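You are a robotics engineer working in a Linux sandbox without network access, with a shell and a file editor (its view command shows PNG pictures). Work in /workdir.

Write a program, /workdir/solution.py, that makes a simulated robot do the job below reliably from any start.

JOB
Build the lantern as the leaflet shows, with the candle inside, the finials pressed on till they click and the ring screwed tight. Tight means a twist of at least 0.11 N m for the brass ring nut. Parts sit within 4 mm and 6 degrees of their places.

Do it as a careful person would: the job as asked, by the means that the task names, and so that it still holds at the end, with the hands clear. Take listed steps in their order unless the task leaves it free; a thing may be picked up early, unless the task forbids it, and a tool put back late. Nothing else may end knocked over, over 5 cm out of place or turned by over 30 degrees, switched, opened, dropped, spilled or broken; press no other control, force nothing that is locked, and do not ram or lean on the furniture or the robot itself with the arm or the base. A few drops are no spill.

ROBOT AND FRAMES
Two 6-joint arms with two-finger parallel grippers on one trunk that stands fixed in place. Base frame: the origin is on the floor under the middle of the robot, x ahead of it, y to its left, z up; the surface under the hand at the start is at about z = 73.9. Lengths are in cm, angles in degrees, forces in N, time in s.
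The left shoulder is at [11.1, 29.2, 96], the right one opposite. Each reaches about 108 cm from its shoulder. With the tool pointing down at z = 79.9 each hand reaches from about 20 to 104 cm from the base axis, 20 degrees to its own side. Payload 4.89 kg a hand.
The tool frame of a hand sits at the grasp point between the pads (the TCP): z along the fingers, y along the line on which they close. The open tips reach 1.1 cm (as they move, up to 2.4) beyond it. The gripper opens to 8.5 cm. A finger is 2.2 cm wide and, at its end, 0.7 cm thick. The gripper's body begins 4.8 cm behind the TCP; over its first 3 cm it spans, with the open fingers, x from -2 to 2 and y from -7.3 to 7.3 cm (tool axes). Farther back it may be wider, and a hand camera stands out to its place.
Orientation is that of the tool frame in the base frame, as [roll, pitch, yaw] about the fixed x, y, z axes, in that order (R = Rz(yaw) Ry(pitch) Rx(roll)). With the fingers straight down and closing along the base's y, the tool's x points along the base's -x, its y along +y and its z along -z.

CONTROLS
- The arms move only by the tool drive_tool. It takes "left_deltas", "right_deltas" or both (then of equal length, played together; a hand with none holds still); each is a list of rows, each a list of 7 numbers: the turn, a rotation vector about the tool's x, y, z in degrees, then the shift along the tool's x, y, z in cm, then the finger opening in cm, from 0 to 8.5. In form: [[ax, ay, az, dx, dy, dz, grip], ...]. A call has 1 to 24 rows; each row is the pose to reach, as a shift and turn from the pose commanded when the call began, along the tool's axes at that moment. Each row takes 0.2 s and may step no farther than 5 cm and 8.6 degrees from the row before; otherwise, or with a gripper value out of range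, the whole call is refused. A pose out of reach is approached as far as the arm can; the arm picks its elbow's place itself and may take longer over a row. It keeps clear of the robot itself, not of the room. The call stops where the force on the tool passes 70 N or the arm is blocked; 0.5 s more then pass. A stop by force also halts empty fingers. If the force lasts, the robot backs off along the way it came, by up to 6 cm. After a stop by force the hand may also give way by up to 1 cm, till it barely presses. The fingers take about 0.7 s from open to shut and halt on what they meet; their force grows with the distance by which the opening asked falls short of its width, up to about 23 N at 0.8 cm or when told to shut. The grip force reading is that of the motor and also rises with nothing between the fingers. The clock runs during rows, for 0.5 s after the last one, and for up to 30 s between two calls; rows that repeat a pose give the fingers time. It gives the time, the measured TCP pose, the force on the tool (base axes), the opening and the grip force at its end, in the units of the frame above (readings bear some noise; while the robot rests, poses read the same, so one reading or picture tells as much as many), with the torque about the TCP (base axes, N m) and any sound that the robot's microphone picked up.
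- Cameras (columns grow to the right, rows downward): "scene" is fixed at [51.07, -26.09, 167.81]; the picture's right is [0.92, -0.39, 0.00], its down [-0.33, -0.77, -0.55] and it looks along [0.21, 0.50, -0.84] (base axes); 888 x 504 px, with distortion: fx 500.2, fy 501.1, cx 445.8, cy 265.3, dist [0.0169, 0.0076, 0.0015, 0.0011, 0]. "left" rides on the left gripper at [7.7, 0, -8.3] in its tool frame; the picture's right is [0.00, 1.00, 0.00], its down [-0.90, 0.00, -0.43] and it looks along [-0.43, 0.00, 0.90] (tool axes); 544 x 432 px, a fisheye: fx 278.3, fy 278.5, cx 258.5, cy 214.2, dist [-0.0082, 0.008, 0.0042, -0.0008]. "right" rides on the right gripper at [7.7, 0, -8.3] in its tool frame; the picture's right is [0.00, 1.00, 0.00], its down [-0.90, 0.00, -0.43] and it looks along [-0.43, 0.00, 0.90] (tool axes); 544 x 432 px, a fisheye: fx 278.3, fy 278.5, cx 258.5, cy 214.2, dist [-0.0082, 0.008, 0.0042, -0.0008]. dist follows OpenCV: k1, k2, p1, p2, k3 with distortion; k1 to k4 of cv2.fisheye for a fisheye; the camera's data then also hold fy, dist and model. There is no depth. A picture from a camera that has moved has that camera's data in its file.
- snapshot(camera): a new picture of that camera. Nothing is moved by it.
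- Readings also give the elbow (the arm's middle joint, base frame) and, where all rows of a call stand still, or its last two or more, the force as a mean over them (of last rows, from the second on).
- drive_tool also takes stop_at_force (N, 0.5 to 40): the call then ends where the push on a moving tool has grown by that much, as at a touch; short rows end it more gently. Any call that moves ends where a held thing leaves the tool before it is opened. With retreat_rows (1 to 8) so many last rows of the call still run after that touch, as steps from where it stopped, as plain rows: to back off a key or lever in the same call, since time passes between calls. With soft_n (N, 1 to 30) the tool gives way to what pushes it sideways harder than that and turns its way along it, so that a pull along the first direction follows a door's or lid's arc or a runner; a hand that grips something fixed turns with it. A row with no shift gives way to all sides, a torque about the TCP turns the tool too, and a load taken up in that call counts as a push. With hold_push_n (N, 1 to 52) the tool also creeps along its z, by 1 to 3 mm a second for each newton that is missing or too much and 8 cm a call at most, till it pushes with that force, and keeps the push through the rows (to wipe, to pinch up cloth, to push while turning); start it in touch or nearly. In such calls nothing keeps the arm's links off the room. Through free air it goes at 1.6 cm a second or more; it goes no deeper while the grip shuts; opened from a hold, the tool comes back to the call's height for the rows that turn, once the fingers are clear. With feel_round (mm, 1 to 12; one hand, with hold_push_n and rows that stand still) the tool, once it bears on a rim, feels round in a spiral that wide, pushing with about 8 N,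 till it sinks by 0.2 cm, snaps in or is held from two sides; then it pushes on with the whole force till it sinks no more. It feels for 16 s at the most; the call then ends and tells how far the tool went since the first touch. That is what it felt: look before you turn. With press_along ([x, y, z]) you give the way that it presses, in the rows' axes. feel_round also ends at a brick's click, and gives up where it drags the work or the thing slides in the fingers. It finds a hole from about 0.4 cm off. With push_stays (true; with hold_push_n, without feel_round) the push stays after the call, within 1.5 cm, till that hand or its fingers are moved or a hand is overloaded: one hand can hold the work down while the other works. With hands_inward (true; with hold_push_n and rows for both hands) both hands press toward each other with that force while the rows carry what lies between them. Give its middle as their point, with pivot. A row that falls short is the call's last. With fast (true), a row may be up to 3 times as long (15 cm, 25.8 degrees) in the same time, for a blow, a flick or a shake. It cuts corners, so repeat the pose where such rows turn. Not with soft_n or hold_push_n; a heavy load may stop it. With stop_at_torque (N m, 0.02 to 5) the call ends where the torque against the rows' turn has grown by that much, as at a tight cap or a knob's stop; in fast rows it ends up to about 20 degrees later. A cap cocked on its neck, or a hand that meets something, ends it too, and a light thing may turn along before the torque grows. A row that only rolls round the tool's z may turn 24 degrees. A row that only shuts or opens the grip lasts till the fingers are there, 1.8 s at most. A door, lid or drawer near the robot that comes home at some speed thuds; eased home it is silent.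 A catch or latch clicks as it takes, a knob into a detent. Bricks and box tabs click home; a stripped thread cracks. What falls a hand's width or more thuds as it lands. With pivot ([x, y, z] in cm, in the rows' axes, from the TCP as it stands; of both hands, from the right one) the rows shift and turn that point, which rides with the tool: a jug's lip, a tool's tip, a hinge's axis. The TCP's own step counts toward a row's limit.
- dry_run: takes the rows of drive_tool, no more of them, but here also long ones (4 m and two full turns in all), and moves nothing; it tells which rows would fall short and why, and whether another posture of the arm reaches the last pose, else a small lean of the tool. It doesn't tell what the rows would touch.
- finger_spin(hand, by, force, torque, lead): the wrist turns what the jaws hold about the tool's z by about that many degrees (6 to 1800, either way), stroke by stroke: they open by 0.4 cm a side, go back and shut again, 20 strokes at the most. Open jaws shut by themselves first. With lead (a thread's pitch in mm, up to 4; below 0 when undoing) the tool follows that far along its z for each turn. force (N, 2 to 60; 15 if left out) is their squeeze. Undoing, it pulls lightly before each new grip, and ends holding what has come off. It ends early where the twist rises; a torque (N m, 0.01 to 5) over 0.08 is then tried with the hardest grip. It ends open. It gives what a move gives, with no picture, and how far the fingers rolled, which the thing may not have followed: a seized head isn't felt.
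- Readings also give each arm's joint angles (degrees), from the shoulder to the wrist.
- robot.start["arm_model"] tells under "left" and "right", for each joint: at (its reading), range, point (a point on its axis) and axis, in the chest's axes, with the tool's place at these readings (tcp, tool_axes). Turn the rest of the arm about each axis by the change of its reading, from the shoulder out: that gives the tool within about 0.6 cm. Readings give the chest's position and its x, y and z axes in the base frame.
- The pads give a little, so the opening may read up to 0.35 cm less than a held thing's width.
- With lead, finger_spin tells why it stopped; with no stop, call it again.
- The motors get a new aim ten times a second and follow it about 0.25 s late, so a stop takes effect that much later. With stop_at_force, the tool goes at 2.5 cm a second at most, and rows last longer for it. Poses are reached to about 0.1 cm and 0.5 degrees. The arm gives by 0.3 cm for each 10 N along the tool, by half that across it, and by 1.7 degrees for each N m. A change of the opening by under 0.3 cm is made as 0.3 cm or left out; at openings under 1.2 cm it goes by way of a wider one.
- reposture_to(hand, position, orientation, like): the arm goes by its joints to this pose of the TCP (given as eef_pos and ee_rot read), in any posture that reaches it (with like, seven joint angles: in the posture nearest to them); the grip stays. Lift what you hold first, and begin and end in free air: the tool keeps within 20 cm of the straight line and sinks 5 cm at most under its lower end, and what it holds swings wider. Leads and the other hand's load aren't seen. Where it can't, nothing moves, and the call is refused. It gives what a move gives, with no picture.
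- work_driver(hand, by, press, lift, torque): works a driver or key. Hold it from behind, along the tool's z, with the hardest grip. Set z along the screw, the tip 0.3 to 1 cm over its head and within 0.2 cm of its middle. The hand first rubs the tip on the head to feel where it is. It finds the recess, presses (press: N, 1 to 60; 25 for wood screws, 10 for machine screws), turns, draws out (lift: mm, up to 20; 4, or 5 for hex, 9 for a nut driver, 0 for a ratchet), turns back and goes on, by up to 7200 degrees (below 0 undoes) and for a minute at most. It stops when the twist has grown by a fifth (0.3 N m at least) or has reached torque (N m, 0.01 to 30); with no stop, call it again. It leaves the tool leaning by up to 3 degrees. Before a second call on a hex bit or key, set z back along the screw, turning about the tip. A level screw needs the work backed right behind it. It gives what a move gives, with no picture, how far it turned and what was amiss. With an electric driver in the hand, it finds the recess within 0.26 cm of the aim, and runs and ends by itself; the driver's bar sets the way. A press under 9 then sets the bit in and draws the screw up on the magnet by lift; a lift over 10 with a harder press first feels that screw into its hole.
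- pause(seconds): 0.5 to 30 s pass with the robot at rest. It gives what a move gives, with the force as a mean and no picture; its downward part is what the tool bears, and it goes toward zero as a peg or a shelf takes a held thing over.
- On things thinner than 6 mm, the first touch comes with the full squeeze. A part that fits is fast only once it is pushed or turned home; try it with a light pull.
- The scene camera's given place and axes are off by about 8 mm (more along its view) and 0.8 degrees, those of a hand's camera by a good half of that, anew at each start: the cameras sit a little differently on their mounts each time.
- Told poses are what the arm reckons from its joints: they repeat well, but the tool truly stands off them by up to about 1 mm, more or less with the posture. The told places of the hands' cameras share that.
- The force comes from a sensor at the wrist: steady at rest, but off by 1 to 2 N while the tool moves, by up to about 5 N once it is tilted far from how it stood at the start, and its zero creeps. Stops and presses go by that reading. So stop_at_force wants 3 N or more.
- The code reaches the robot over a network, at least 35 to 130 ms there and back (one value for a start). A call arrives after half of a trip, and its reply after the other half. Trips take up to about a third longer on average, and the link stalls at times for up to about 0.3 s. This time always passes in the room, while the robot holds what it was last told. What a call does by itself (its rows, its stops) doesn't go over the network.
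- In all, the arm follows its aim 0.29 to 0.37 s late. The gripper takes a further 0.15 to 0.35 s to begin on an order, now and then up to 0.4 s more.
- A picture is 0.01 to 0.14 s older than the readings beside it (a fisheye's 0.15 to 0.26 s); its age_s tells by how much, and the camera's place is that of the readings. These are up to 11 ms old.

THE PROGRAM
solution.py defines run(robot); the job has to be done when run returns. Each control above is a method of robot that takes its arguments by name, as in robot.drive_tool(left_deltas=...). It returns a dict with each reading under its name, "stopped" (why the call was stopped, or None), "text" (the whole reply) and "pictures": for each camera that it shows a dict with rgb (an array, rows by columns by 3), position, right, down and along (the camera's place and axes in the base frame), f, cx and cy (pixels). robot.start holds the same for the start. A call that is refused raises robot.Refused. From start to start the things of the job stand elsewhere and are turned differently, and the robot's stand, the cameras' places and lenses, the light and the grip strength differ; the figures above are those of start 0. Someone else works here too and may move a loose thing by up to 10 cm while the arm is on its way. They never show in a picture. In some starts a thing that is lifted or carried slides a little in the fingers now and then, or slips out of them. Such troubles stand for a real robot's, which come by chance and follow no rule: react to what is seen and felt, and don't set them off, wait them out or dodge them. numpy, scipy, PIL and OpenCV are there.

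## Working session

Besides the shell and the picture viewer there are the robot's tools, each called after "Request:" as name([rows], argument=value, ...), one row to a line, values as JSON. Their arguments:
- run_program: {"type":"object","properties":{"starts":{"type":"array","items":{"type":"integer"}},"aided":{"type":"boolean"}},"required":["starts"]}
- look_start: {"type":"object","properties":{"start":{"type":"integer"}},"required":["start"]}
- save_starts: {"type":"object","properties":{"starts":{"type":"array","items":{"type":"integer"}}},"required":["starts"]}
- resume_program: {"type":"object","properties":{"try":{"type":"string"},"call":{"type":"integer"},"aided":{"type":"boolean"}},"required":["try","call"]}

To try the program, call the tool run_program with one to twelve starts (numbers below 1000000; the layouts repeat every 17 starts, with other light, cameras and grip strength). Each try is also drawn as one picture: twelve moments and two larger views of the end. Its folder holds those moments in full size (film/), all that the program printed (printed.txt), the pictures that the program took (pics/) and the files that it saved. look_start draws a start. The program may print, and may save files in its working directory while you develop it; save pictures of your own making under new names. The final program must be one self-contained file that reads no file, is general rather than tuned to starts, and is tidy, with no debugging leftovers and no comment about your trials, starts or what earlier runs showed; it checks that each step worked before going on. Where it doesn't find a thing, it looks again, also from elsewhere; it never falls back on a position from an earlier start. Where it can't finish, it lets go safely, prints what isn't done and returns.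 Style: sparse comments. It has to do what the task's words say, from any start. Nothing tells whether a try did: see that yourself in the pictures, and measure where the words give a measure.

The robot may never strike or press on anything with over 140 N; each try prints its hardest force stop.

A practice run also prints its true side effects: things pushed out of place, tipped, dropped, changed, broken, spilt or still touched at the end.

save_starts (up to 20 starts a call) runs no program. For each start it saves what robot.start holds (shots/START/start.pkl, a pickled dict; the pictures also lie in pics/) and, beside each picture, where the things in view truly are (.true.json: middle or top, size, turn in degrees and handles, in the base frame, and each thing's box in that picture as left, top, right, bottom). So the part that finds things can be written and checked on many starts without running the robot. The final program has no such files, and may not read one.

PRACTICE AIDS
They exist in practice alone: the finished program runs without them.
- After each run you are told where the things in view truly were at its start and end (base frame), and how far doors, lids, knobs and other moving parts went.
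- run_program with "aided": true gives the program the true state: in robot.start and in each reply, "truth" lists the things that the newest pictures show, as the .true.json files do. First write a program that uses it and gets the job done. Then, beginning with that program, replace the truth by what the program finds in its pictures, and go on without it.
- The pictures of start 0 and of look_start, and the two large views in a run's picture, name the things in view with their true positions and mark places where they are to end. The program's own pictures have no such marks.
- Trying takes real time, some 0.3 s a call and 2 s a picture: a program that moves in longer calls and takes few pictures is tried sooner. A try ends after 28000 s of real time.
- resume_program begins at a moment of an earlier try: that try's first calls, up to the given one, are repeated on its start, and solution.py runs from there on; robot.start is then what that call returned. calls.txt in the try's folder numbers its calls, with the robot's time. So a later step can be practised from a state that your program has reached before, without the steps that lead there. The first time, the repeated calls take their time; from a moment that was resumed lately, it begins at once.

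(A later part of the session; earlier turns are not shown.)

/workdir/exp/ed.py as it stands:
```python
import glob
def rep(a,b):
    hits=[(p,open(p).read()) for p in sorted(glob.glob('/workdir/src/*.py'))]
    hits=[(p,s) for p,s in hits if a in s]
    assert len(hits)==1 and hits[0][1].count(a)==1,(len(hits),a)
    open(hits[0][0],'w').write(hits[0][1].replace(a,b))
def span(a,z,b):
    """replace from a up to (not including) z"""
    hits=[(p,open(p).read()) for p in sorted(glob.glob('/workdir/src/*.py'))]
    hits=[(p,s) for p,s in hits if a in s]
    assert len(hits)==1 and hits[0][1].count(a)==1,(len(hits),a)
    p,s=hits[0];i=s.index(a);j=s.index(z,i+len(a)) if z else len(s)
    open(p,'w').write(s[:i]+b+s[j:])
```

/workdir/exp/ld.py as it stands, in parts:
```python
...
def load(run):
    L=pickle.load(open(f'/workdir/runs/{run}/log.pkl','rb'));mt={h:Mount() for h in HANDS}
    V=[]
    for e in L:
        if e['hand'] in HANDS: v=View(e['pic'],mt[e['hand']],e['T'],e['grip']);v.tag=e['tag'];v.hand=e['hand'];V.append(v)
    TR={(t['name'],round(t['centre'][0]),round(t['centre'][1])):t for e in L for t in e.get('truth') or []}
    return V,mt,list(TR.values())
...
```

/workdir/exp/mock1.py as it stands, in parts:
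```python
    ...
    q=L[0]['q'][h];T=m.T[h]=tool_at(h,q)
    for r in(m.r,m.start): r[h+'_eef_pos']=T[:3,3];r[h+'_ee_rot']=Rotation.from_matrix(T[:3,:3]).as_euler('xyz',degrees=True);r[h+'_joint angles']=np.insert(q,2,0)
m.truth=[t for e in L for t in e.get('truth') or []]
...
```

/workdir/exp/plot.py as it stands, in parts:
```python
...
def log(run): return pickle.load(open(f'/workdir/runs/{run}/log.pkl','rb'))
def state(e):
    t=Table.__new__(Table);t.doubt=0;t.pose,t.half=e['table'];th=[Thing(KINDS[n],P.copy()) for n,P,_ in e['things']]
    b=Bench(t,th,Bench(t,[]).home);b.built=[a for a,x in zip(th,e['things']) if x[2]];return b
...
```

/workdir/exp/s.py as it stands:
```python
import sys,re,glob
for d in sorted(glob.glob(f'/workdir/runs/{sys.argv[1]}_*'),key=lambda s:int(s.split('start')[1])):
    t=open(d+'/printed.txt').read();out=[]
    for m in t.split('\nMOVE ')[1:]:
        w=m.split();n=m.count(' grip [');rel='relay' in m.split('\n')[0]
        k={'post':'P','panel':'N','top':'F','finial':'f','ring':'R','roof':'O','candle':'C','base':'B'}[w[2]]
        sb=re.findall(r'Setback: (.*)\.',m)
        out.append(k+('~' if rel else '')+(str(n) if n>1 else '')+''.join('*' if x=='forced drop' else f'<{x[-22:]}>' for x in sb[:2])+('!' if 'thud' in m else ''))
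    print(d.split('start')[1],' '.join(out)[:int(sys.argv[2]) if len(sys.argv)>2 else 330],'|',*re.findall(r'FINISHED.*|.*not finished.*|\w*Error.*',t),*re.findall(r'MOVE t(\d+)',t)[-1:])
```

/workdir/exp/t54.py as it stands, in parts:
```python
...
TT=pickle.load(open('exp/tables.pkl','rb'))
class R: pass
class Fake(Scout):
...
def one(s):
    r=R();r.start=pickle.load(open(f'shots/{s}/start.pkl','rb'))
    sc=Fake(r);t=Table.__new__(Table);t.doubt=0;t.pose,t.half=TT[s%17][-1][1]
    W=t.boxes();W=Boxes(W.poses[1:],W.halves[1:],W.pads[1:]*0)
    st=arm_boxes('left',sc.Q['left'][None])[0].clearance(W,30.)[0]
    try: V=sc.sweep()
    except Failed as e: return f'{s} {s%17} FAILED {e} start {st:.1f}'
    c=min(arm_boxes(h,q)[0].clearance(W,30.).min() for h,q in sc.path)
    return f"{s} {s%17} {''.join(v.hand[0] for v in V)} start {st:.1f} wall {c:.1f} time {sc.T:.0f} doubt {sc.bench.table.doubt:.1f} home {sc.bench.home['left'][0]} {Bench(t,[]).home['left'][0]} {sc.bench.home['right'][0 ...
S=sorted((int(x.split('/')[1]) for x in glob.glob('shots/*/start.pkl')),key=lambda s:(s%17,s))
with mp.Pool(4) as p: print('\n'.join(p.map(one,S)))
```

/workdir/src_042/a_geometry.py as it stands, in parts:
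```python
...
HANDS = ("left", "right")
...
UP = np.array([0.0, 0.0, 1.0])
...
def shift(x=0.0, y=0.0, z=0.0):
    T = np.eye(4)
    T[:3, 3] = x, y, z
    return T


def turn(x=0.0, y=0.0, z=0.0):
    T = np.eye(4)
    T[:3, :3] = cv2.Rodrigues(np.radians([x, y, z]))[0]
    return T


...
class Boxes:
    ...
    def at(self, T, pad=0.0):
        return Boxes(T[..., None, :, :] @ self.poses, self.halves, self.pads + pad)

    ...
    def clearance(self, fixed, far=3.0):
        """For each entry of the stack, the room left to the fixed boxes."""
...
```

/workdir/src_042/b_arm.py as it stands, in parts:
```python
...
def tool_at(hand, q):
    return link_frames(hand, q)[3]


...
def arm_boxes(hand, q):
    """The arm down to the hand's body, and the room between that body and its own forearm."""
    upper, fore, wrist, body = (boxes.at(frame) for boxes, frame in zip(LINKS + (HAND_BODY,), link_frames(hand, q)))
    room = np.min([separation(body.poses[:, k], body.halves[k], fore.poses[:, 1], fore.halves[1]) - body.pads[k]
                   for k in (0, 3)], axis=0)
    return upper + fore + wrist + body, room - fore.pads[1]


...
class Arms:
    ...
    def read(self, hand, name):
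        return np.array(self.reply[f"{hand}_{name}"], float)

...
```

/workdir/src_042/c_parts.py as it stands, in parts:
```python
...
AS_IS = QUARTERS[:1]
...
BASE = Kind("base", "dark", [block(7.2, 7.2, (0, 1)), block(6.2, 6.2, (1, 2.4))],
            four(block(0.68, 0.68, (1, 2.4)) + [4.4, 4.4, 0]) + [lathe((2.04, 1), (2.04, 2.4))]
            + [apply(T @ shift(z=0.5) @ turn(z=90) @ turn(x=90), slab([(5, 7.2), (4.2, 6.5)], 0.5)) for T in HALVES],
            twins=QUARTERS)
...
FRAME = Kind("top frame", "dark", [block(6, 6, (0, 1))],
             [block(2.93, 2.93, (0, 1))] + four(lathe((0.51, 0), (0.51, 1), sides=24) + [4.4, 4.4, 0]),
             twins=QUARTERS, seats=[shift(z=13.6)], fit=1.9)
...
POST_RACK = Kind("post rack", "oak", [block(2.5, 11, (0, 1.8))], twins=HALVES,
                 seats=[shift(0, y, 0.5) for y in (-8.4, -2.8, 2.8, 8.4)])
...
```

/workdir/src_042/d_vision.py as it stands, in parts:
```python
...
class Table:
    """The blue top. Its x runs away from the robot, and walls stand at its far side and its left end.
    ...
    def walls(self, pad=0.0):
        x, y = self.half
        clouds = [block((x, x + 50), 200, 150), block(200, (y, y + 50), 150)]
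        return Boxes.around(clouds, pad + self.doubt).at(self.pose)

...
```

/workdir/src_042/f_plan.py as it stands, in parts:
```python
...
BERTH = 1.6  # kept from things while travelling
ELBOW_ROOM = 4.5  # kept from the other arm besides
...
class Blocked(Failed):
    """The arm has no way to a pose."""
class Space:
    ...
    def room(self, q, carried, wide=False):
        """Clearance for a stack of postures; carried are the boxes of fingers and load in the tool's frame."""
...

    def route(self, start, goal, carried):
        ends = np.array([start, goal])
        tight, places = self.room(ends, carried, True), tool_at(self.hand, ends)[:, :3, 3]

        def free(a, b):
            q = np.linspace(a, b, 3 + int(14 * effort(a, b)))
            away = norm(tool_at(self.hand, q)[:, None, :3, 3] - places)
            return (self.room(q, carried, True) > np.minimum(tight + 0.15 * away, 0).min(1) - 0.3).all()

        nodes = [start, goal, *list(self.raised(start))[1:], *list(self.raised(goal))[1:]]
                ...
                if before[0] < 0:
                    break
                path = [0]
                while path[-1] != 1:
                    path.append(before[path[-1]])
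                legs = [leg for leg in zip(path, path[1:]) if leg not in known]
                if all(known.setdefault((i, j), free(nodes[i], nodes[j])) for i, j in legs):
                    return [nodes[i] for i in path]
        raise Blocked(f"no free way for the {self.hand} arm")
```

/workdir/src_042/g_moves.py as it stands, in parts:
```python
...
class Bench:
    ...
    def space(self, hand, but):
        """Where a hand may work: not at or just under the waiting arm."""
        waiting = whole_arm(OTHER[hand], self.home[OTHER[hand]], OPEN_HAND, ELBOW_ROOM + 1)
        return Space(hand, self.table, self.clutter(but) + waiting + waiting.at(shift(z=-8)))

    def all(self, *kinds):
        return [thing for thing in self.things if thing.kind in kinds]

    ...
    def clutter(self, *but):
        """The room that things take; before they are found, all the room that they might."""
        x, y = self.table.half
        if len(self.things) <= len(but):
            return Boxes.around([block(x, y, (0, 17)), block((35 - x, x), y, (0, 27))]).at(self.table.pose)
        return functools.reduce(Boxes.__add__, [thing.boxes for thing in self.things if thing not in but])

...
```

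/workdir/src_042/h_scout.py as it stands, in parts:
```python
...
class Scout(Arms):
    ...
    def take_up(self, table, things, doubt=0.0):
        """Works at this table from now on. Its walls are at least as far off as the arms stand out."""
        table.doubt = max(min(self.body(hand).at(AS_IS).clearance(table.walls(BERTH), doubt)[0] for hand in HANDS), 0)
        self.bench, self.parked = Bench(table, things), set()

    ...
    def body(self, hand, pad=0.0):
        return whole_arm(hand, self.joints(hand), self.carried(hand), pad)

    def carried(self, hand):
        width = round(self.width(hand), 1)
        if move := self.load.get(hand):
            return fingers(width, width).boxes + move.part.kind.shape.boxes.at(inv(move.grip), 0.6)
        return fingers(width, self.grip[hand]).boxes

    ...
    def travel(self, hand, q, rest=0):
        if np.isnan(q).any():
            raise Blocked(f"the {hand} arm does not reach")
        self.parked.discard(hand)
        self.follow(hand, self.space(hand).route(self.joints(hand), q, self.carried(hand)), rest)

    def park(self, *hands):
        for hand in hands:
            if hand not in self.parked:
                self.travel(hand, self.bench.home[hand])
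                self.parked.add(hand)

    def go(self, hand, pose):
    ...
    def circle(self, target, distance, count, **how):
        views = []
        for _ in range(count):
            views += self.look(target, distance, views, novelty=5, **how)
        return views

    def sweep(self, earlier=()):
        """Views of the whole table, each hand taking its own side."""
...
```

Request:
run_program(starts=[43,45,200,201,202,203,204,205,206,207])

```text
start 43: the program ran to its end; ended at 1036 s after 439 calls; force stops 0; side effects: none; picture: runs/044_start43/film.png
truly, at the start (base frame, cm): lantern base middle [87.1, 0.4, 74.9], turned -96.0 degrees; grooved post middle [96.8, 31.8, 81.4], turned -107.0 degrees; lantern panel middle [88.8, -16.3, 79.8], turned -12.0 degrees; grooved post middle [95.2, 26.4, 81.4], turned 73.0 degrees; lantern panel middle [87.9, -20.8, 79.8], turned -12.0 degrees; grooved post middle [93.5, 21.1, 81.4], turned -17.0 degrees; lantern panel middle [86.9, -25.3, 79.8], turned -12.0 degrees; grooved post middle [91.9, 15.7, 81.4], turned 163.0 degrees; lantern panel middle [86.0, -29.8, 79.8], turned -12.0 degrees; battery candle middle [66.9, 9.5, 76.5], turned -1.0 degrees; top frame middle [67.2, -6.0, 74.2], turned 104.0 degrees; lantern roof middle [68.2, -25.6, 76.7], turned 128.0 degrees; pointed finial middle [81.1, 34.8, 74.5], turned 168.0 degrees; pointed finial middle [88.7, 45.8, 74.5], turned -93.0 degrees; pointed finial middle [91.6, 39.9, 74.5], turned -132.0 degrees; pointed finial middle [77.1, 10.4, 74.5], turned 110.0 degrees
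truly, at the end (base frame, cm): lantern base middle [75.1, -3.9, 74.9], turned 38.0 degrees; grooved post middle [68.9, -3.1, 82.0], turned -53.0 degrees; lantern panel middle [77.8, -7.4, 81.6], turned 37.0 degrees; grooved post middle [74.2, -10.1, 82.0], turned 38.0 degrees; lantern panel middle [78.6, -1.2, 81.6], turned 128.0 degrees; grooved post middle [75.8, 2.3, 82.0], turned -143.0 degrees; lantern panel middle [71.6, -6.6, 81.6], turned 127.0 degrees; grooved post middle [81.2, -4.7, 82.0], turned 127.0 degrees; battery candle middle [75.1, -3.9, 77.5], turned -91.0 degrees; top frame middle [75.0, -3.9, 87.8], turned 128.0 degrees; lantern roof middle [75.0, -4.0, 90.5], turned -141.0 degrees; pointed finial middle [75.8, 2.3, 89.7], turned -145.0 degrees; pointed finial middle [68.9, -3.1, 89.7], turned 103.0 degrees; pointed finial middle [74.2, -10.1, 89.7], turned 116.0 degrees; pointed finial middle [81.2, -4.7, 89.7], turned 109.0 degrees; brass ring nut middle [75.0, -4.0, 94.8], turned 88.0 degrees

start 45: the program ran to its end; ended at 1080 s after 476 calls; force stops 0; side effects: none; picture: runs/044_start45/film.png
truly, at the start (base frame, cm): lantern base middle [72.2, 22.9, 76.2], turned -95.0 degrees; grooved post middle [77.3, 60.2, 82.7], turned -60.0 degrees; lantern panel middle [90.6, 6.1, 81.1], turned 13.0 degrees; grooved post middle [80.1, 55.4, 82.7], turned 120.0 degrees; lantern panel middle [91.7, 1.6, 81.1], turned 13.0 degrees; grooved post middle [82.8, 50.5, 82.7], turned 30.0 degrees; lantern panel middle [92.7, -2.9, 81.1], turned 13.0 degrees; grooved post middle [85.6, 45.6, 82.7], turned -150.0 degrees; lantern panel middle [93.8, -7.3, 81.1], turned 13.0 degrees; battery candle middle [60.5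, 38.7, 77.8], turned -147.0 degrees; top frame middle [74.9, 0.6, 75.5], turned -159.0 degrees; lantern roof middle [83.0, -17.5, 78.0], turned 40.0 degrees; pointed finial middle [73.9, 71.5, 75.8], turned 171.0 degrees; pointed finial middle [68.4, 44.5, 75.8], turned 132.0 degrees; pointed finial middle [85.0, 28.8, 75.8], turned 99.0 degrees; pointed finial middle [69.6, 34.4, 75.8], turned -75.0 degrees
truly, at the end (base frame, cm): lantern base middle [74.9, 2.5, 76.2], turned -169.0 degrees; lantern panel middle [79.3, 3.2, 82.9], turned -80.0 degrees; grooved post middle [80.0, -1.1, 83.3], turned 101.0 degrees; lantern panel middle [75.8, -1.9, 82.9], turned 10.0 degrees; grooved post middle [69.8, 6.0, 83.3], turned -79.0 degrees; lantern panel middle [70.6, 1.6, 82.9], turned 100.0 degrees; grooved post middle [71.4, -2.7, 83.3], turned 11.0 degrees; lantern panel middle [74.1, 6.8, 82.9], turned 9.0 degrees; battery candle middle [74.9, 2.5, 78.8], turned -172.0 degrees; top frame middle [74.9, 2.4, 89.1], turned -170.0 degrees; lantern roof middle [74.9, 2.4, 91.9], turned 9.0 degrees; pointed finial middle [69.8, 6.0, 91.0], turned -180.0 degrees; pointed finial middle [71.4, -2.7, 91.0], turned -166.0 degrees; pointed finial middle [78.4, 7.6, 91.0], turned 122.0 degrees; pointed finial middle [80.0, -1.1, 91.0], turned -144.0 degrees; brass ring nut middle [74.9, 2.4, 96.1], turned 88.0 degrees

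start 200: the program ran to its end; ended at 1118 s after 513 calls; force stops 0; side effects: none; picture: runs/044_start200/film.png
truly, at the start (base frame, cm): lantern base middle [87.0, 24.3, 75.0], turned -173.0 degrees; grooved post middle [83.2, 59.4, 81.5], turned -79.0 degrees; lantern panel middle [86.3, -4.4, 79.9], turned -18.0 degrees; grooved post middle [84.2, 53.9, 81.5], turned 101.0 degrees; lantern panel middle [84.8, -8.8, 79.9], turned -18.0 degrees; grooved post middle [85.3, 48.4, 81.5], turned 11.0 degrees; lantern panel middle [83.4, -13.2, 79.9], turned -18.0 degrees; grooved post middle [86.3, 42.9, 81.5], turned -169.0 degrees; lantern panel middle [82.0, -17.5, 79.9], turned -18.0 degrees; battery candle middle [68.8, 38.4, 76.6], turned 166.0 degrees; top frame middle [71.9, 9.8, 74.3], turned -94.0 degrees; lantern roof middle [69.7, -5.7, 76.9], turned 86.0 degrees; pointed finial middle [67.1, 58.9, 74.7], turned 45.0 degrees; pointed finial middle [74.5, 21.3, 74.7], turned 77.0 degrees; pointed finial middle [62.0, 55.4, 74.7], turned 156.0 degrees; pointed finial middle [59.3, 39.2, 74.7], turned 121.0 degrees
truly, at the end (base frame, cm): lantern base middle [87.1, 24.3, 75.0], turned -173.0 degrees; grooved post middle [82.2, 28.2, 82.1], turned -83.0 degrees; lantern panel middle [91.5, 24.8, 81.7], turned -84.0 degrees; grooved post middle [92.0, 20.4, 82.1], turned 97.0 degrees; lantern panel middle [87.6, 19.9, 81.7], turned 6.0 degrees; grooved post middle [83.2, 19.4, 82.1], turned 7.0 degrees; lantern panel middle [86.6, 28.7, 81.7], turned 6.0 degrees; grooved post middle [91.0, 29.2, 82.1], turned -173.0 degrees; lantern panel middle [82.7, 23.8, 81.7], turned 95.0 degrees; battery candle middle [87.1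, 24.4, 77.6], turned -45.0 degrees; top frame middle [87.1, 24.3, 87.9], turned 96.0 degrees; lantern roof middle [87.1, 24.3, 90.7], turned -85.0 degrees; pointed finial middle [82.2, 28.2, 89.8], turned 139.0 degrees; pointed finial middle [91.0, 29.2, 89.8], turned 134.0 degrees; pointed finial middle [83.2, 19.4, 89.8], turned -134.0 degrees; pointed finial middle [92.0, 20.5, 89.8], turned -146.0 degrees

start 201: the program ran to its end; ended at 1089 s after 484 calls; force stops 0; side effects: none; picture: runs/044_start201/film.png
truly, at the start (base frame, cm): lantern base middle [79.5, 9.5, 75.1], turned -20.0 degrees; grooved post middle [85.7, 44.9, 81.6], turned -72.0 degrees; lantern panel middle [93.5, -12.1, 80.0], turned 0.0 degrees; grooved post middle [87.4, 39.6, 81.6], turned 108.0 degrees; lantern panel middle [93.5, -16.7, 80.0], turned 0.0 degrees; grooved post middle [89.0, 34.3, 81.6], turned 18.0 degrees; lantern panel middle [93.5, -21.3, 80.0], turned 0.0 degrees; grooved post middle [90.7, 28.9, 81.6], turned -162.0 degrees; lantern panel middle [93.5, -25.9, 80.0], turned 0.0 degrees; battery candle middle [71.7, 42.3, 76.7], turned -145.0 degrees; top frame middle [72.6, -10.8, 74.4], turned -108.0 degrees; lantern roof middle [78.6, -30.7, 77.0], turned -133.0 degrees; pointed finial middle [70.5, 22.2, 74.8], turned 116.0 degrees; pointed finial middle [87.3, 51.1, 74.8], turned -120.0 degrees; pointed finial middle [71.1, 32.4, 74.8], turned 106.0 degrees; pointed finial middle [84.5, -3.3, 74.8], turned 179.0 degrees
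truly, at the end (base frame, cm): lantern base middle [72.8, -10.3, 75.1], turned -86.0 degrees; grooved post middle [68.1, -6.3, 82.2], turned -87.0 degrees; lantern panel middle [68.4, -10.8, 81.8], turned 94.0 degrees; grooved post middle [68.7, -15.1, 82.2], turned 4.0 degrees; lantern panel middle [72.5, -5.9, 81.8], turned 4.0 degrees; grooved post middle [77.5, -14.5, 82.2], turned 94.0 degrees; lantern panel middle [73.1, -14.8, 81.8], turned 4.0 degrees; grooved post middle [76.8, -5.6, 82.2], turned -175.0 degrees; lantern panel middle [77.2, -10.1, 81.8], turned -86.0 degrees; top frame middle [72.8, -10.4, 88.0], turned 94.0 degrees; lantern roof middle [72.8, -10.4, 90.8], turned -85.0 degrees; pointed finial middle [77.5, -14.5, 89.9], turned -175.0 degrees; pointed finial middle [68.1, -6.3, 89.9], turned -115.0 degrees; pointed finial middle [76.8, -5.6, 89.9], turned 119.0 degrees; pointed finial middle [68.7, -15.1, 89.9], turned 105.0 degrees; brass ring nut middle [72.8, -10.4, 95.1], turned 124.0 degrees

start 202: the program ran to its end; ended at 1076 s after 461 calls; force stops 0; side effects: none; picture: runs/044_start202/film.png
truly, at the start (base frame, cm): lantern base middle [75.5, 32.8, 75.0], turned -70.0 degrees; grooved post middle [93.7, 39.2, 81.5], turned -107.0 degrees; lantern panel middle [88.2, -13.2, 79.9], turned 12.0 degrees; grooved post middle [92.1, 33.8, 81.5], turned 73.0 degrees; lantern panel middle [89.2, -17.7, 79.9], turned 12.0 degrees; grooved post middle [90.4, 28.5, 81.5], turned -17.0 degrees; lantern panel middle [90.1, -22.2, 79.9], turned 12.0 degrees; grooved post middle [88.8, 23.1, 81.5], turned 163.0 degrees; lantern panel middle [91.0, -26.7, 79.9], turned 12.0 degrees; battery candle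 middle [74.9, 2.4, 76.7], turned 134.0 degrees; top frame middle [73.9, -19.9, 74.3], turned 159.0 degrees; lantern roof middle [74.1, -43.2, 76.9], turned -119.0 degrees; pointed finial middle [70.4, 15.9, 74.7], turned 114.0 degrees; pointed finial middle [76.3, 11.6, 74.7], turned -142.0 degrees; pointed finial middle [102.1, 33.0, 74.7], turned 124.0 degrees; pointed finial middle [87.0, -4.9, 74.7], turned -46.0 degrees
truly, at the end (base frame, cm): lantern base middle [72.6, -15.0, 75.0], turned 130.0 degrees; grooved post middle [73.2, -8.8, 82.1], turned -140.0 degrees; lantern panel middle [69.2, -17.8, 81.7], turned -51.0 degrees; grooved post middle [66.4, -14.4, 82.1], turned -49.0 degrees; grooved post middle [72.0, -21.2, 82.1], turned 39.0 degrees; lantern panel middle [69.8, -11.6, 81.7], turned 39.0 degrees; battery candle middle [72.6, -15.0, 77.7], turned 119.0 degrees; top frame middle [72.6, -15.0, 87.9], turned 39.0 degrees; lantern roof middle [72.7, -15.0, 90.7], turned 129.0 degrees; pointed finial middle [73.2, -8.8, 89.8], turned 122.0 degrees; pointed finial middle [78.8, -15.6, 89.8], turned 124.0 degrees; pointed finial middle [66.4, -14.4, 89.8], turned 170.0 degrees; pointed finial middle [72.0, -21.2, 89.8], turned -54.0 degrees; brass ring nut middle [72.7, -15.0, 95.0], turned 117.0 degrees

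start 203: the program ran to its end; ended at 950 s after 413 calls; force stops 0; side effects: none; picture: runs/044_start203/film.png
truly, at the start (base frame, cm): lantern base middle [93.4, 21.7, 75.0], turned 0.0 degrees; grooved post middle [96.7, 53.5, 81.5], turned -102.0 degrees; lantern panel middle [90.2, -8.3, 79.9], turned 2.0 degrees; grooved post middle [95.5, 48.0, 81.5], turned 78.0 degrees; lantern panel middle [90.3, -12.9, 79.9], turned 2.0 degrees; grooved post middle [94.4, 42.5, 81.5], turned -12.0 degrees; lantern panel middle [90.4, -17.5, 79.9], turned 2.0 degrees; grooved post middle [93.3, 37.0, 81.5], turned 168.0 degrees; lantern panel middle [90.6, -22.1, 79.9], turned 2.0 degrees; battery candle middle [78.7, 33.4, 76.6], turned -10.0 degrees; top frame middle [74.4, 9.6, 74.3], turned 20.0 degrees; lantern roof middle [95.4, 5.3, 76.8], turned -113.0 degrees; pointed finial middle [78.3, 48.1, 74.6], turned -53.0 degrees; pointed finial middle [77.3, 55.9, 74.6], turned 27.0 degrees; pointed finial middle [72.6, 26.5, 74.6], turned 137.0 degrees; pointed finial middle [83.4, 35.2, 74.6], turned 110.0 degrees
truly, at the end (base frame, cm): lantern base middle [76.0, -8.3, 75.0], turned 90.0 degrees; grooved post middle [80.4, -12.7, 82.1], turned 88.0 degrees; lantern panel middle [71.6, -8.2, 81.7], turned 88.0 degrees; grooved post middle [71.6, -12.6, 82.1], turned -1.0 degrees; lantern panel middle [76.0, -12.7, 81.7], turned -2.0 degrees; grooved post middle [71.7, -3.8, 82.1], turned -90.0 degrees; lantern panel middle [76.1, -3.9, 81.7], turned -2.0 degrees; grooved post middle [80.5, -3.9, 82.1], turned 180.0 degrees; lantern panel middle [80.5, -8.3, 81.7], turned 88.0 degrees; battery candle middle [76.0, -8.3,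 77.6], turned -25.0 degrees; top frame middle [76.1, -8.3, 87.9], turned 178.0 degrees; lantern roof middle [76.1, -8.3, 90.6], turned 177.0 degrees; pointed finial middle [80.5, -3.9, 89.8], turned 116.0 degrees; pointed finial middle [71.7, -3.8, 89.8], turned -172.0 degrees; pointed finial middle [71.6, -12.6, 89.8], turned 109.0 degrees; pointed finial middle [80.4, -12.7, 89.8], turned -178.0 degrees

start 204: the program ran to its end; ended at 1113 s after 480 calls; force stops 0; side effects: none; picture: runs/044_start204/film.png
truly, at the start (base frame, cm): lantern base middle [85.6, 26.2, 75.3], turned -173.0 degrees; grooved post middle [81.6, 58.8, 81.8], turned -79.0 degrees; lantern panel middle [89.0, 12.6, 80.2], turned 15.0 degrees; grooved post middle [82.7, 53.3, 81.8], turned 101.0 degrees; lantern panel middle [90.1, 8.1, 80.2], turned 15.0 degrees; grooved post middle [83.7, 47.8, 81.8], turned 11.0 degrees; lantern panel middle [91.3, 3.7, 80.2], turned 15.0 degrees; grooved post middle [84.8, 42.3, 81.8], turned -169.0 degrees; lantern panel middle [92.4, -0.8, 80.2], turned 15.0 degrees; battery candle middle [70.1, 14.2, 76.9], turned -36.0 degrees; top frame middle [74.2, 1.7, 74.6], turned 113.0 degrees; lantern roof middle [79.9, -15.0, 77.1], turned -82.0 degrees; pointed finial middle [70.2, 38.0, 74.9], turned 72.0 degrees; pointed finial middle [63.5, 46.0, 74.9], turned -179.0 degrees; pointed finial middle [74.7, 42.6, 74.9], turned -131.0 degrees; pointed finial middle [68.6, 57.2, 74.9], turned 92.0 degrees
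truly, at the end (base frame, cm): lantern base middle [71.2, 19.5, 75.3], turned 141.0 degrees; grooved post middle [65.0, 18.9, 82.4], turned -39.0 degrees; grooved post middle [71.8, 13.3, 82.4], turned 51.0 degrees; lantern panel middle [74.0, 22.8, 82.0], turned -40.0 degrees; lantern panel middle [68.4, 16.0, 82.0], turned -40.0 degrees; grooved post middle [77.4, 20.1, 82.4], turned 141.0 degrees; battery candle middle [71.1, 19.5, 77.9], turned -127.0 degrees; top frame middle [71.2, 19.5, 88.2], turned -40.0 degrees; lantern roof middle [71.2, 19.5, 90.9], turned 140.0 degrees; pointed finial middle [77.4, 20.1, 90.0], turned 58.0 degrees; pointed finial middle [65.0, 18.9, 90.1], turned -136.0 degrees; pointed finial middle [71.8, 13.2, 90.1], turned -12.0 degrees; pointed finial middle [70.6, 25.7, 90.0], turned 75.0 degrees; brass ring nut middle [71.2, 19.5, 95.2], turned -83.0 degrees

start 205: the program ran to its end; ended at 988 s after 419 calls; force stops 0; side effects: none; picture: runs/044_start205/film.png
truly, at the start (base frame, cm): lantern base middle [77.6, -45.3, 74.4], turned -127.0 degrees; grooved post middle [99.1, -17.7, 80.9], turned -127.0 degrees; lantern panel middle [68.7, -53.7, 79.3], turned -36.0 degrees; grooved post middle [95.8, -22.2, 80.9], turned 53.0 degrees; lantern panel middle [66.0, -57.5, 79.3], turned -36.0 degrees; grooved post middle [92.4, -26.7, 80.9], turned -37.0 degrees; lantern panel middle [63.3, -61.2, 79.3], turned -36.0 degrees; grooved post middle [89.0, -31.1, 80.9], turned 143.0 degrees; lantern panel middle [60.6, -64.9, 79.3], turned -36.0 degrees; battery candle middle [99.3, -2.0, 76.0], turned 102.0 degrees; top frame middle [50.1, -49.0, 73.7], turned -53.0 degrees; lantern roof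 middle [42.9, -69.8, 76.3], turned 164.0 degrees; pointed finial middle [66.8, -39.5, 74.1], turned -133.0 degrees; pointed finial middle [88.5, -15.5, 74.1], turned 135.0 degrees; pointed finial middle [82.0, -27.1, 74.1], turned 96.0 degrees; pointed finial middle [92.3, -37.5, 74.1], turned -128.0 degrees
truly, at the end (base frame, cm): lantern base middle [65.4, -85.7, 74.4], turned 166.0 degrees; grooved post middle [60.0, -88.9, 81.5], turned -15.0 degrees; lantern panel middle [61.1, -84.6, 81.1], turned 76.0 degrees; grooved post middle [62.2, -80.3, 81.5], turned -105.0 degrees; lantern panel middle [66.5, -81.4, 81.1], turned 166.0 degrees; lantern panel middle [64.3, -90.0, 81.1], turned 165.0 degrees; grooved post middle [70.8, -82.5, 81.5], turned 166.0 degrees; lantern panel middle [69.7, -86.7, 81.1], turned 76.0 degrees; battery candle middle [65.4, -85.8, 77.0], turned 155.0 degrees; top frame middle [65.4, -85.7, 87.3], turned -16.0 degrees; lantern roof middle [65.4, -85.7, 90.1], turned 74.0 degrees; pointed finial middle [62.2, -80.3, 89.2], turned -92.0 degrees; pointed finial middle [70.8, -82.5, 89.2], turned 100.0 degrees; pointed finial middle [68.6, -91.1, 89.2], turned 173.0 degrees; pointed finial middle [60.0, -88.9, 89.2], turned 163.0 degrees; brass ring nut middle [65.4, -85.7, 94.4], turned 56.0 degrees

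start 206: the program ran to its end; ended at 4 s after 1 calls; force stops 0; side effects: none; picture: runs/044_start206/film.png
truly, at the start (base frame, cm): lantern base middle [79.9, -3.1, 74.4], turned 14.0 degrees; grooved post middle [82.4, 32.4, 80.9], turned -72.0 degrees; lantern panel middle [86.5, -29.4, 79.3], turned -26.0 degrees; grooved post middle [84.2, 27.1, 80.9], turned 108.0 degrees; lantern panel middle [84.5, -33.6, 79.3], turned -26.0 degrees; grooved post middle [85.9, 21.8, 80.9], turned 18.0 degrees; lantern panel middle [82.5, -37.7, 79.3], turned -26.0 degrees; grooved post middle [87.7, 16.5, 80.9], turned -162.0 degrees; lantern panel middle [80.5, -41.9, 79.3], turned -26.0 degrees; battery candle middle [59.0, -18.5, 76.0], turned 170.0 degrees; top frame middle [68.5, -25.1, 73.7], turned 168.0 degrees; lantern roof middle [61.6, -39.9, 76.2], turned 104.0 degrees; pointed finial middle [72.3, 11.5, 74.0], turned -97.0 degrees; pointed finial middle [60.6, -2.1, 74.0], turned 112.0 degrees; pointed finial middle [100.1, 34.9, 74.0], turned 148.0 degrees; pointed finial middle [90.8, 7.9, 74.0], turned -3.0 degrees
truly, at the end (base frame, cm): lantern base middle [79.9, -3.1, 74.4], turned 14.0 degrees; grooved post middle [82.4, 32.4, 80.9], turned -72.0 degrees; lantern panel middle [86.5, -29.4, 79.3], turned -26.0 degrees; grooved post middle [84.2, 27.1, 80.9], turned 108.0 degrees; lantern panel middle [84.5, -33.6, 79.3], turned -26.0 degrees; grooved post middle [85.9, 21.8, 80.9], turned 18.0 degrees; lantern panel middle [82.5, -37.7, 79.3], turned -26.0 degrees; grooved post middle [87.7, 16.5, 80.9], turned -162.0 degrees; lantern panel middle [80.5, -41.9, 79.3], turned -26.0 degrees; battery candle middle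 [59.0, -18.5, 76.0], turned 170.0 degrees; top frame middle [68.5, -25.1, 73.7], turned 168.0 degrees; lantern roof middle [61.6, -39.9, 76.2], turned 104.0 degrees; pointed finial middle [72.3, 11.5, 74.0], turned -97.0 degrees; pointed finial middle [60.6, -2.1, 74.0], turned 112.0 degrees; pointed finial middle [100.1, 34.9, 74.0], turned 148.0 degrees; pointed finial middle [90.8, 7.9, 74.0], turned -3.0 degrees

start 207: the program ran to its end; ended at 971 s after 421 calls; force stops 0; side effects: none; picture: runs/044_start207/film.png
truly, at the start (base frame, cm): lantern base middle [88.0, 6.3, 74.5], turned 83.0 degrees; grooved post middle [89.2, 48.2, 81.0], turned -97.0 degrees; lantern panel middle [92.1, -12.5, 79.4], turned -3.0 degrees; grooved post middle [88.5, 42.6, 81.0], turned 83.0 degrees; lantern panel middle [91.9, -17.1, 79.4], turned -3.0 degrees; grooved post middle [87.9, 37.0, 81.0], turned -7.0 degrees; lantern panel middle [91.7, -21.7, 79.4], turned -3.0 degrees; grooved post middle [87.2, 31.5, 81.0], turned 173.0 degrees; lantern panel middle [91.5, -26.3, 79.4], turned -3.0 degrees; battery candle middle [74.0, 19.6, 76.1], turned 51.0 degrees; top frame middle [74.8, -14.6, 73.8], turned -158.0 degrees; lantern roof middle [75.6, -36.0, 76.4], turned -92.0 degrees; pointed finial middle [78.9, 35.7, 74.2], turned -48.0 degrees; pointed finial middle [74.3, 39.0, 74.2], turned -111.0 degrees; pointed finial middle [97.4, 49.7, 74.2], turned 89.0 degrees; pointed finial middle [84.8, 23.0, 74.2], turned 137.0 degrees
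truly, at the end (base frame, cm): lantern base middle [70.3, 13.1, 74.5], turned -179.0 degrees; grooved post middle [65.8, 17.4, 81.6], turned -87.0 degrees; lantern panel middle [65.9, 12.9, 81.2], turned -90.0 degrees; grooved post middle [74.8, 8.7, 81.6], turned 91.0 degrees; lantern panel middle [70.2, 17.5, 81.2], turned 1.0 degrees; lantern panel middle [70.5, 8.6, 81.2], turned 0.0 degrees; grooved post middle [66.0, 8.6, 81.6], turned 2.0 degrees; lantern panel middle [74.8, 13.1, 81.2], turned 91.0 degrees; battery candle middle [70.3, 13.0, 77.1], turned -174.0 degrees; top frame middle [70.3, 13.0, 87.4], turned 1.0 degrees; lantern roof middle [70.3, 13.0, 90.2], turned -87.0 degrees; pointed finial middle [74.6, 17.6, 89.3], turned 55.0 degrees; pointed finial middle [66.0, 8.6, 89.3], turned -158.0 degrees; pointed finial middle [65.8, 17.4, 89.3], turned 71.0 degrees; pointed finial middle [74.8, 8.7, 89.3], turned 55.0 degrees; brass ring nut middle [70.3, 13.0, 94.5], turned 97.0 degrees
```

```bash
cd /workdir && python exp/s.py 044 200; cat runs/044_start206/printed.txt | head -20; cat runs/044_start206/calls.txt | cut -c1-300
```

```text
43 F~ B~ C P P P P N N N N F<ped out of the fingers> F f f f f O R~ R | FINISHED [] 1029.8 789
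45 F~ B~ C<le is not where it was> C P P P P N N N2 N F f f f f~ f f O<ped out of the fingers> O R~ R~ R | FINISHED [] 1076.1 848
200 C P P P P<ped out of the fingers> P~ P~ P N N N N F f f~ f f~ f f~ f O R~ R2 | FINISHED [] 1114.2 891
201 F~ B~ C P P P P N N N N F f f<ped out of the fingers> f~ f f~ f f~ f~ f~ f O R~ R | FINISHED [] 1085.6 863
202 F~ B~ C P P P P N N N N F f f f~ f f~ f O R~ R~ R | FINISHED [] 1069.8 833
203 B~ C P P P P N N N N F f f f f~ f O R~ R | FINISHED [] 946.8 715
204 C~ B~ C P P P P N N N N F f f<ped out of the fingers> f f f~ f O R~ R~ R | FINISHED [] 1109.3 877
205 B~ C P P P P N N N N F f f f f~ f f O R~ R | FINISHED [] 983.2 757
206  |
207 C~ B~ C P P P P N N N N F f f f f~ f O R~ R | FINISHED [] 967.5 736
Not done: the lantern to build and check (no free way for the left arm).
END cpu 2
                                                                                                                                                                                                                                                                                                                                                                                                                                                                                                                                                                                                                                                                                                                                                                                                                                                                                                                                                                                                                                                                                                                                                                                                                                                                                                                                                                                                                                                                                                                                                                                                                                  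                                                                                                                                                                                                                                                                                                                                                                                                                                                                                                                                                                                                                                                                                                                                                                                                                                                                                                                                                                                                                                                                                                                                                                                                                                                                                                                                                                                                                                                                                      
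1 4.2 s drive_tool
```

Request:
save_starts(starts=[206,1005,1022,1039,1056,1073,1090,1107,1124,1004,1021,1038,1055,1072,1011,1028,1045,1017,1034,1051])

```text
shots/206: start.pkl, pics/000_scene.true.json, pics/000_right.true.json, pics/000_left.true.json
shots/1005: start.pkl, pics/000_scene.true.json, pics/000_right.true.json, pics/000_left.true.json
shots/1022: start.pkl, pics/000_scene.true.json, pics/000_right.true.json, pics/000_left.true.json
shots/1039: start.pkl, pics/000_scene.true.json, pics/000_right.true.json, pics/000_left.true.json
shots/1056: start.pkl, pics/000_scene.true.json, pics/000_right.true.json, pics/000_left.true.json
shots/1073: start.pkl, pics/000_scene.true.json, pics/000_right.true.json, pics/000_left.true.json
shots/1090: start.pkl, pics/000_scene.true.json, pics/000_right.true.json, pics/000_left.true.json
shots/1107: start.pkl, pics/000_scene.true.json, pics/000_right.true.json, pics/000_left.true.json
shots/1124: start.pkl, pics/000_scene.true.json, pics/000_right.true.json, pics/000_left.true.json
shots/1004: start.pkl, pics/000_scene.true.json, pics/000_right.true.json, pics/000_left.true.json
shots/1021: start.pkl, pics/000_scene.true.json, pics/000_right.true.json, pics/000_left.true.json
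shots/1038: start.pkl, pics/000_scene.true.json, pics/000_right.true.json, pics/000_left.true.json
shots/1055: start.pkl, pics/000_scene.true.json, pics/000_right.true.json, pics/000_left.true.json
shots/1072: start.pkl, pics/000_scene.true.json, pics/000_right.true.json, pics/000_left.true.json
shots/1011: start.pkl, pics/000_scene.true.json, pics/000_right.true.json, pics/000_left.true.json
shots/1028: start.pkl, pics/000_scene.true.json, pics/000_right.true.json, pics/000_left.true.json
shots/1045: start.pkl, pics/000_scene.true.json, pics/000_right.true.json, pics/000_left.true.json
shots/1017: start.pkl, pics/000_scene.true.json, pics/000_right.true.json, pics/000_left.true.json
shots/1034: start.pkl, pics/000_scene.true.json, pics/000_right.true.json, pics/000_left.true.json
shots/1051: start.pkl, pics/000_scene.true.json, pics/000_right.true.json, pics/000_left.true.json
```

```bash
cd /workdir && OMP_NUM_THREADS=1 python exp/t54.py | awk '$1>100' | cut -c1-100; cat > exp/t55.py <<'E'
exec(open('/workdir/exp/t54.py').read().split('def one')[0])
r=R();r.start=pickle.load(open(f'shots/206/start.pkl','rb'))
sc=Fake(r);print(sc.bench.table.doubt,sc.Q,sc.bench.home)
try: sc.sweep()
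except Failed as e: print(e)
print(sc.Q,[(h,q[0],q[-1]) for h,q in sc.path])
sp=sc.space('left');q=np.linspace(sc.Q['left'],sc.bench.home['left'],12)
print(sp.room(q,sc.carried('left'),True))
b=arm_boxes('left',q)[0]+sc.carried('left').at(tool_at('left',q))
print('wall',b.clearance(sc.bench.table.walls(BERTH),20.));print('other',b.clearance(sc.body('right',ELBOW_ROOM+BERTH),20.));print('clut',b.clearance(sc.bench.clutter(),20.))
print(tool_at('left',q)[:,:3,3])
E
python exp/t55.py
```

```text
1004 1 rrrrrrrr start 7.1 wall 7.1 time 17 doubt 4.8 home 20.0 5.0 -15.0
1021 1 rrrrrrrr start 12.9 wall 12.9 time 16 doubt 11.6 home 30.0 5.0 -15.0
1038 1 rrrrrrrr start 11.8 wall 11.8 time 16 doubt 10.6 home 25.0 5.0 -15.0
1055 1 rrrrrrrr start 14.5 wall 13.8 time 17 doubt 12.0 home 25.0 5.0 -15.0
1072 1 rrrrrrrl start 11.5 wall 10.9 time 25 doubt 12.0 home 20.0 5.0 -15.0
206 2 FAILED no free way for the left arm start 9.8
1005 2 rrrrllll start 6.7 wall 6.6 time 23 doubt 5.7 home 10.0 0.0 -15.0
1022 2 rrrrllll start 6.6 wall 6.6 time 21 doubt 5.3 home 10.0 0.0 -15.0
1039 2 rrrrllll start 2.7 wall 2.7 time 19 doubt 1.5 home 0.0 0.0 -15.0
1056 2 FAILED no free way for the left arm start 9.6
1073 2 FAILED no free way for the left arm start 9.3
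1090 2 FAILED no free way for the left arm start 9.9
1107 2 rrrrllll start 2.2 wall 2.2 time 20 doubt 0.1 home 0.0 0.0 -15.0
1124 2 FAILED no free way for the left arm start 9.8
1011 8 rrrrllll start 4.8 wall 4.8 time 19 doubt 2.5 home -5.0 -10.0 -15.0
1028 8 rrrrllll start 6.3 wall 6.3 time 20 doubt 5.4 home -5.0 -10.0 -15.0
1045 8 rrrrllll start 12.7 wall 12.4 time 19 doubt 11.6 home 5.0 -10.0 -15.0
1017 14 rrrrllll start 4.3 wall 4.3 time 19 doubt 8.7 home -5.0 -10.0 -15.0
1034 14 rrrrllll start 7.6 wall 7.6 time 19 doubt 8.8 home -5.0 -10.0 -15.0
1051 14 rrrrllll start 5.9 wall 5.9 time 20 doubt 3.8 home -5.0 -10.0 -15.0
7.556910576054721 {'left': array([ 10.4,  17.7,  89.6, 107.4,  90. ,  10.4]), 'right': array([  0.1,  26. ,  79.9, 105.9,  90. ,   0.1])} {'left': array([ 10., -12., 112., 100.,  90.,   0.]), 'right': array([-15., -12., 112., 100.,  90.,   0.])}
no free way for the left arm
{'left': array([ 10.4,  17.7,  89.6, 107.4,  90. ,  10.4]), 'right': array([  0.1,  26. ,  79.9, 105.9,  90. ,   0.1])} []
[ 0.   -0.1  -0.21 -0.31 -0.41 -0.51 -0.6  -0.69 -0.79 -0.87 -0.96 -1.04]
wall [ 0.   -0.1  -0.21 -0.31 -0.41 -0.51 -0.6  -0.69 -0.79 -0.87 -0.96 -1.04]
other [20. 20. 20. 20. 20. 20. 20. 20. 20. 20. 20. 20.]
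clut [ 8.55  9.54 10.45 11.27 12.16 13.23 14.44 15.73 17.1  18.43 19.75 20.  ]
[[ 62.98  17.92 100.65]
 [ 61.23  18.28 101.64]
 [ 59.45  18.64 102.55]
 [ 57.65  19.   103.37]
 [ 55.83  19.37 104.09]
 [ 53.99  19.73 104.72]
 [ 52.13  20.1  105.26]
 [ 50.27  20.46 105.71]
 [ 48.41  20.83 106.06]
 [ 46.54  21.19 106.32]
 [ 44.69  21.55 106.49]
 [ 42.84  21.9  106.56]]
```

```bash
cd /workdir && cat > /tmp/e.py <<'E'
exec(open('/workdir/exp/ed.py').read())
rep('''    def route(self, start, goal, carried):
        ends''','''    def route(self, start, goal, carried, slack=0.3):
        """Postures that lead to the goal, using up more of the berth only where there is no other way."""
        ends''')
rep('''np.minimum(tight + 0.15 * away, 0).min(1) - 0.3).all()''','''np.minimum(tight + 0.15 * away - 0.3, -slack).min(1)).all()''')
rep('''        raise Blocked(f"no free way for the {self.hand} arm")''','''        if slack < 1:
            return self.route(start, goal, carried, slack=1.1)
        raise Blocked(f"no free way for the {self.hand} arm")''')
rep('''    def park(self, *hands):
        for hand in hands:
            if hand not in self.parked:
                self.travel(hand, self.bench.home[hand])
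                self.parked.add(hand)
''','''    def park(self, hand):
        """Takes an arm out of the other one's way, if it has a way there."""
        if hand not in self.parked:
            with contextlib.suppress(Blocked):
                self.travel(hand, self.bench.home[hand])
                self.parked.add(hand)
''')
rep('''        table.doubt = max(min(self.body(hand).at(AS_IS).clearance(table.walls(BERTH), doubt)[0] for hand in HANDS), 0)''',
'''        table.doubt = max(min(self.body(hand).at(AS_IS).clearance(table.walls(3), doubt)[0] for hand in HANDS), 0)''')
E
python /tmp/e.py; grep -n "park(" src/*.py exp/dev.py
cat > exp/t56.py <<'E'
exec(open('/workdir/exp/t54.py').read().split('def one')[0])
S=sorted((int(x.split('/')[1]) for x in glob.glob('shots/*/start.pkl')))
ST=[pickle.load(open(f'shots/{s}/start.pkl','rb')) for s in S]
POOL={h:[np.delete(st[h+'_joint angles'],2) for st in ST] for h in HANDS}
def mk(P,h): t=Table.__new__(Table);t.doubt=0;t.pose,t.half=P,np.array(h);return t
def one(i):
    g=np.random.default_rng(i);lay=i%17;P,h=TT[lay][-1][1];t=mk(P,h);W=t.walls()
    sc=Fake.__new__(Fake);sc.reply=ST[0];sc.grip={a:8.5 for a in HANDS};sc.load={};sc.path=[];sc.T=0
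    own=[k for k,s in enumerate(S) if s%17==lay]
    while True:
        k=g.choice(own) if g.random()<.6 else g.integers(len(S))
        sc.Q={a:POOL[a][k]+g.normal(0,1,6)*[6,4,4,0,0,0] for a in HANDS}
        for a in HANDS: sc.Q[a][3]=sc.Q[a][1]+sc.Q[a][2]
        st=sc.body('left').at(AS_IS).clearance(W,30.)[0]
        if st>0 and sc.body('left').at(AS_IS).clearance(sc.body('right'))[0]>2.9: break
    e=g.choice([g.uniform(-3,3),g.uniform(0,11)]);f=g.choice([g.uniform(-3,3),g.uniform(-20,9)])
    sc.take_up(mk(P@turn(z=g.uniform(-1,1))@shift(f/2,e/2),h+np.array([f/2,e/2])),[],12)
    tag=f'{i} L{lay} start {st:.1f} e {e:.1f} f {f:.1f} doubt {sc.bench.table.doubt:.1f}'
    try:
        V=sc.sweep();n=len(V)
        sc.take_up(mk(P@shift(*g.uniform(-1,1,2)),h),[],2)
        L=log(TT[lay][-1][0]);th=next(state(x) for x in L if x['things']).things
        marks=[a.pose for a in th if a.kind in (BASE,FRAME,POST_RACK)]
        for a in HANDS:
            V+=sc.circle(min(marks,key=lambda p:span(a,p))[:3,3]+2*UP,28.5,4,hands=[a])
        sc.take_up(mk(P,h),th)
        for a in HANDS: sc.park(a)
    except Failed as x: return tag+f' FAILED {x}'
    c=min(arm_boxes(a,q)[0].clearance(W,30.).min() for a,q in sc.path)
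    if len(V)<16 or c<min(st,1)-.3 or len(sc.parked)<2: return tag+f" {''.join(v.hand[0] for v in V)} {n} wall {c:.1f} {sc.parked}"
with mp.Pool(4) as p: print('\n'.join(filter(None,p.map(one,range(int(sys.argv[1])),1))))
E
time OMP_NUM_THREADS=1 python exp/t56.py 340
```

```text
src/h_scout.py:55:    def park(self, hand):
src/h_scout.py:63:        self.park(OTHER[hand])
src/h_scout.py:77:            self.park(OTHER[hand])
src/i_build.py:365:                self.park(hand)
1 L1 start 14.1 e 5.0 f -8.3 doubt 12.0 rrrrrrrrrrrr 8 wall 4.8 {'right', 'left'}
17 L0 start 24.0 e -2.8 f -19.8 doubt 12.0 rrlllllllllrrrr 7 wall 12.2 {'right', 'left'}
18 L1 start 19.5 e 0.3 f -0.5 doubt 12.0 rrrrrrrrrrrr 8 wall 4.8 {'right', 'left'}
35 L1 start 20.5 e -2.7 f 0.5 doubt 12.0 rrrrrrrrrrrr 8 wall 4.8 {'right', 'left'}
52 L1 start 11.5 e 5.1 f 0.9 doubt 12.0 rrrrrrrrrrrr 8 wall 4.8 {'right', 'left'}
69 L1 start 21.8 e 10.2 f 1.9 doubt 12.0 rrrrrrrlrrrr 8 wall 2.1 {'right', 'left'}
86 L1 start 21.4 e -0.3 f 1.4 doubt 12.0 rrrrrrrrrrrr 8 wall 4.8 {'right', 'left'}
103 L1 start 14.6 e -1.1 f -18.4 doubt 10.2 rrrrrrrrrrrr 8 wall 4.8 {'right', 'left'}
120 L1 start 17.8 e 1.6 f 2.5 doubt 12.0 rrrrrrrrrrrr 8 wall 4.8 {'right', 'left'}
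154 L1 start 14.5 e 9.4 f 1.5 doubt 12.0 rrrrrrrlrrrr 8 wall 3.7 {'right', 'left'}
171 L1 start 14.6 e 9.9 f 1.2 doubt 12.0 rrrrrrrlrrrr 8 wall 3.7 {'right', 'left'}
188 L1 start 12.6 e 4.5 f -19.9 doubt 12.0 rrrrrrrrrrrr 8 wall 4.8 {'right', 'left'}
205 L1 start 4.3 e 2.7 f -1.0 doubt 3.3 rrrrrrrrrrrr 8 wall 4.3 {'right', 'left'}
222 L1 start 13.6 e 6.6 f 1.4 doubt 12.0 rrrrrrrrrrrr 8 wall 4.8 {'right', 'left'}
229 L8 start 0.2 e 8.4 f -2.3 doubt 5.2 rrrrllllllllrrrr 8 wall -0.9 {'right', 'left'}
239 L1 start 21.7 e -2.3 f 1.0 doubt 12.0 rrrrrrrrrrrr 8 wall 4.8 {'right', 'left'}
256 L1 start 3.9 e 0.5 f -18.8 doubt 2.2 rrrrrrrrrrrr 8 wall 3.9 {'right', 'left'}
273 L1 start 2.1 e 7.9 f -8.3 doubt 6.1 rrrrrrrlrrrr 8 wall 1.1 {'right', 'left'}
290 L1 start 11.7 e 2.7 f 0.3 doubt 11.2 rrrrrrrrrrrr 8 wall 4.8 {'right', 'left'}
307 L1 start 13.6 e 8.5 f 8.1 doubt 12.0 rrrrrrrlrrrr 8 wall 4.4 {'right', 'left'}
324 L1 start 17.7 e 5.7 f 1.4 doubt 12.0 rrrrrrrrrrrr 8 wall 4.8 {'right', 'left'}
real	1m7.577s
user	2m4.925s
sys	0m2.527s
```

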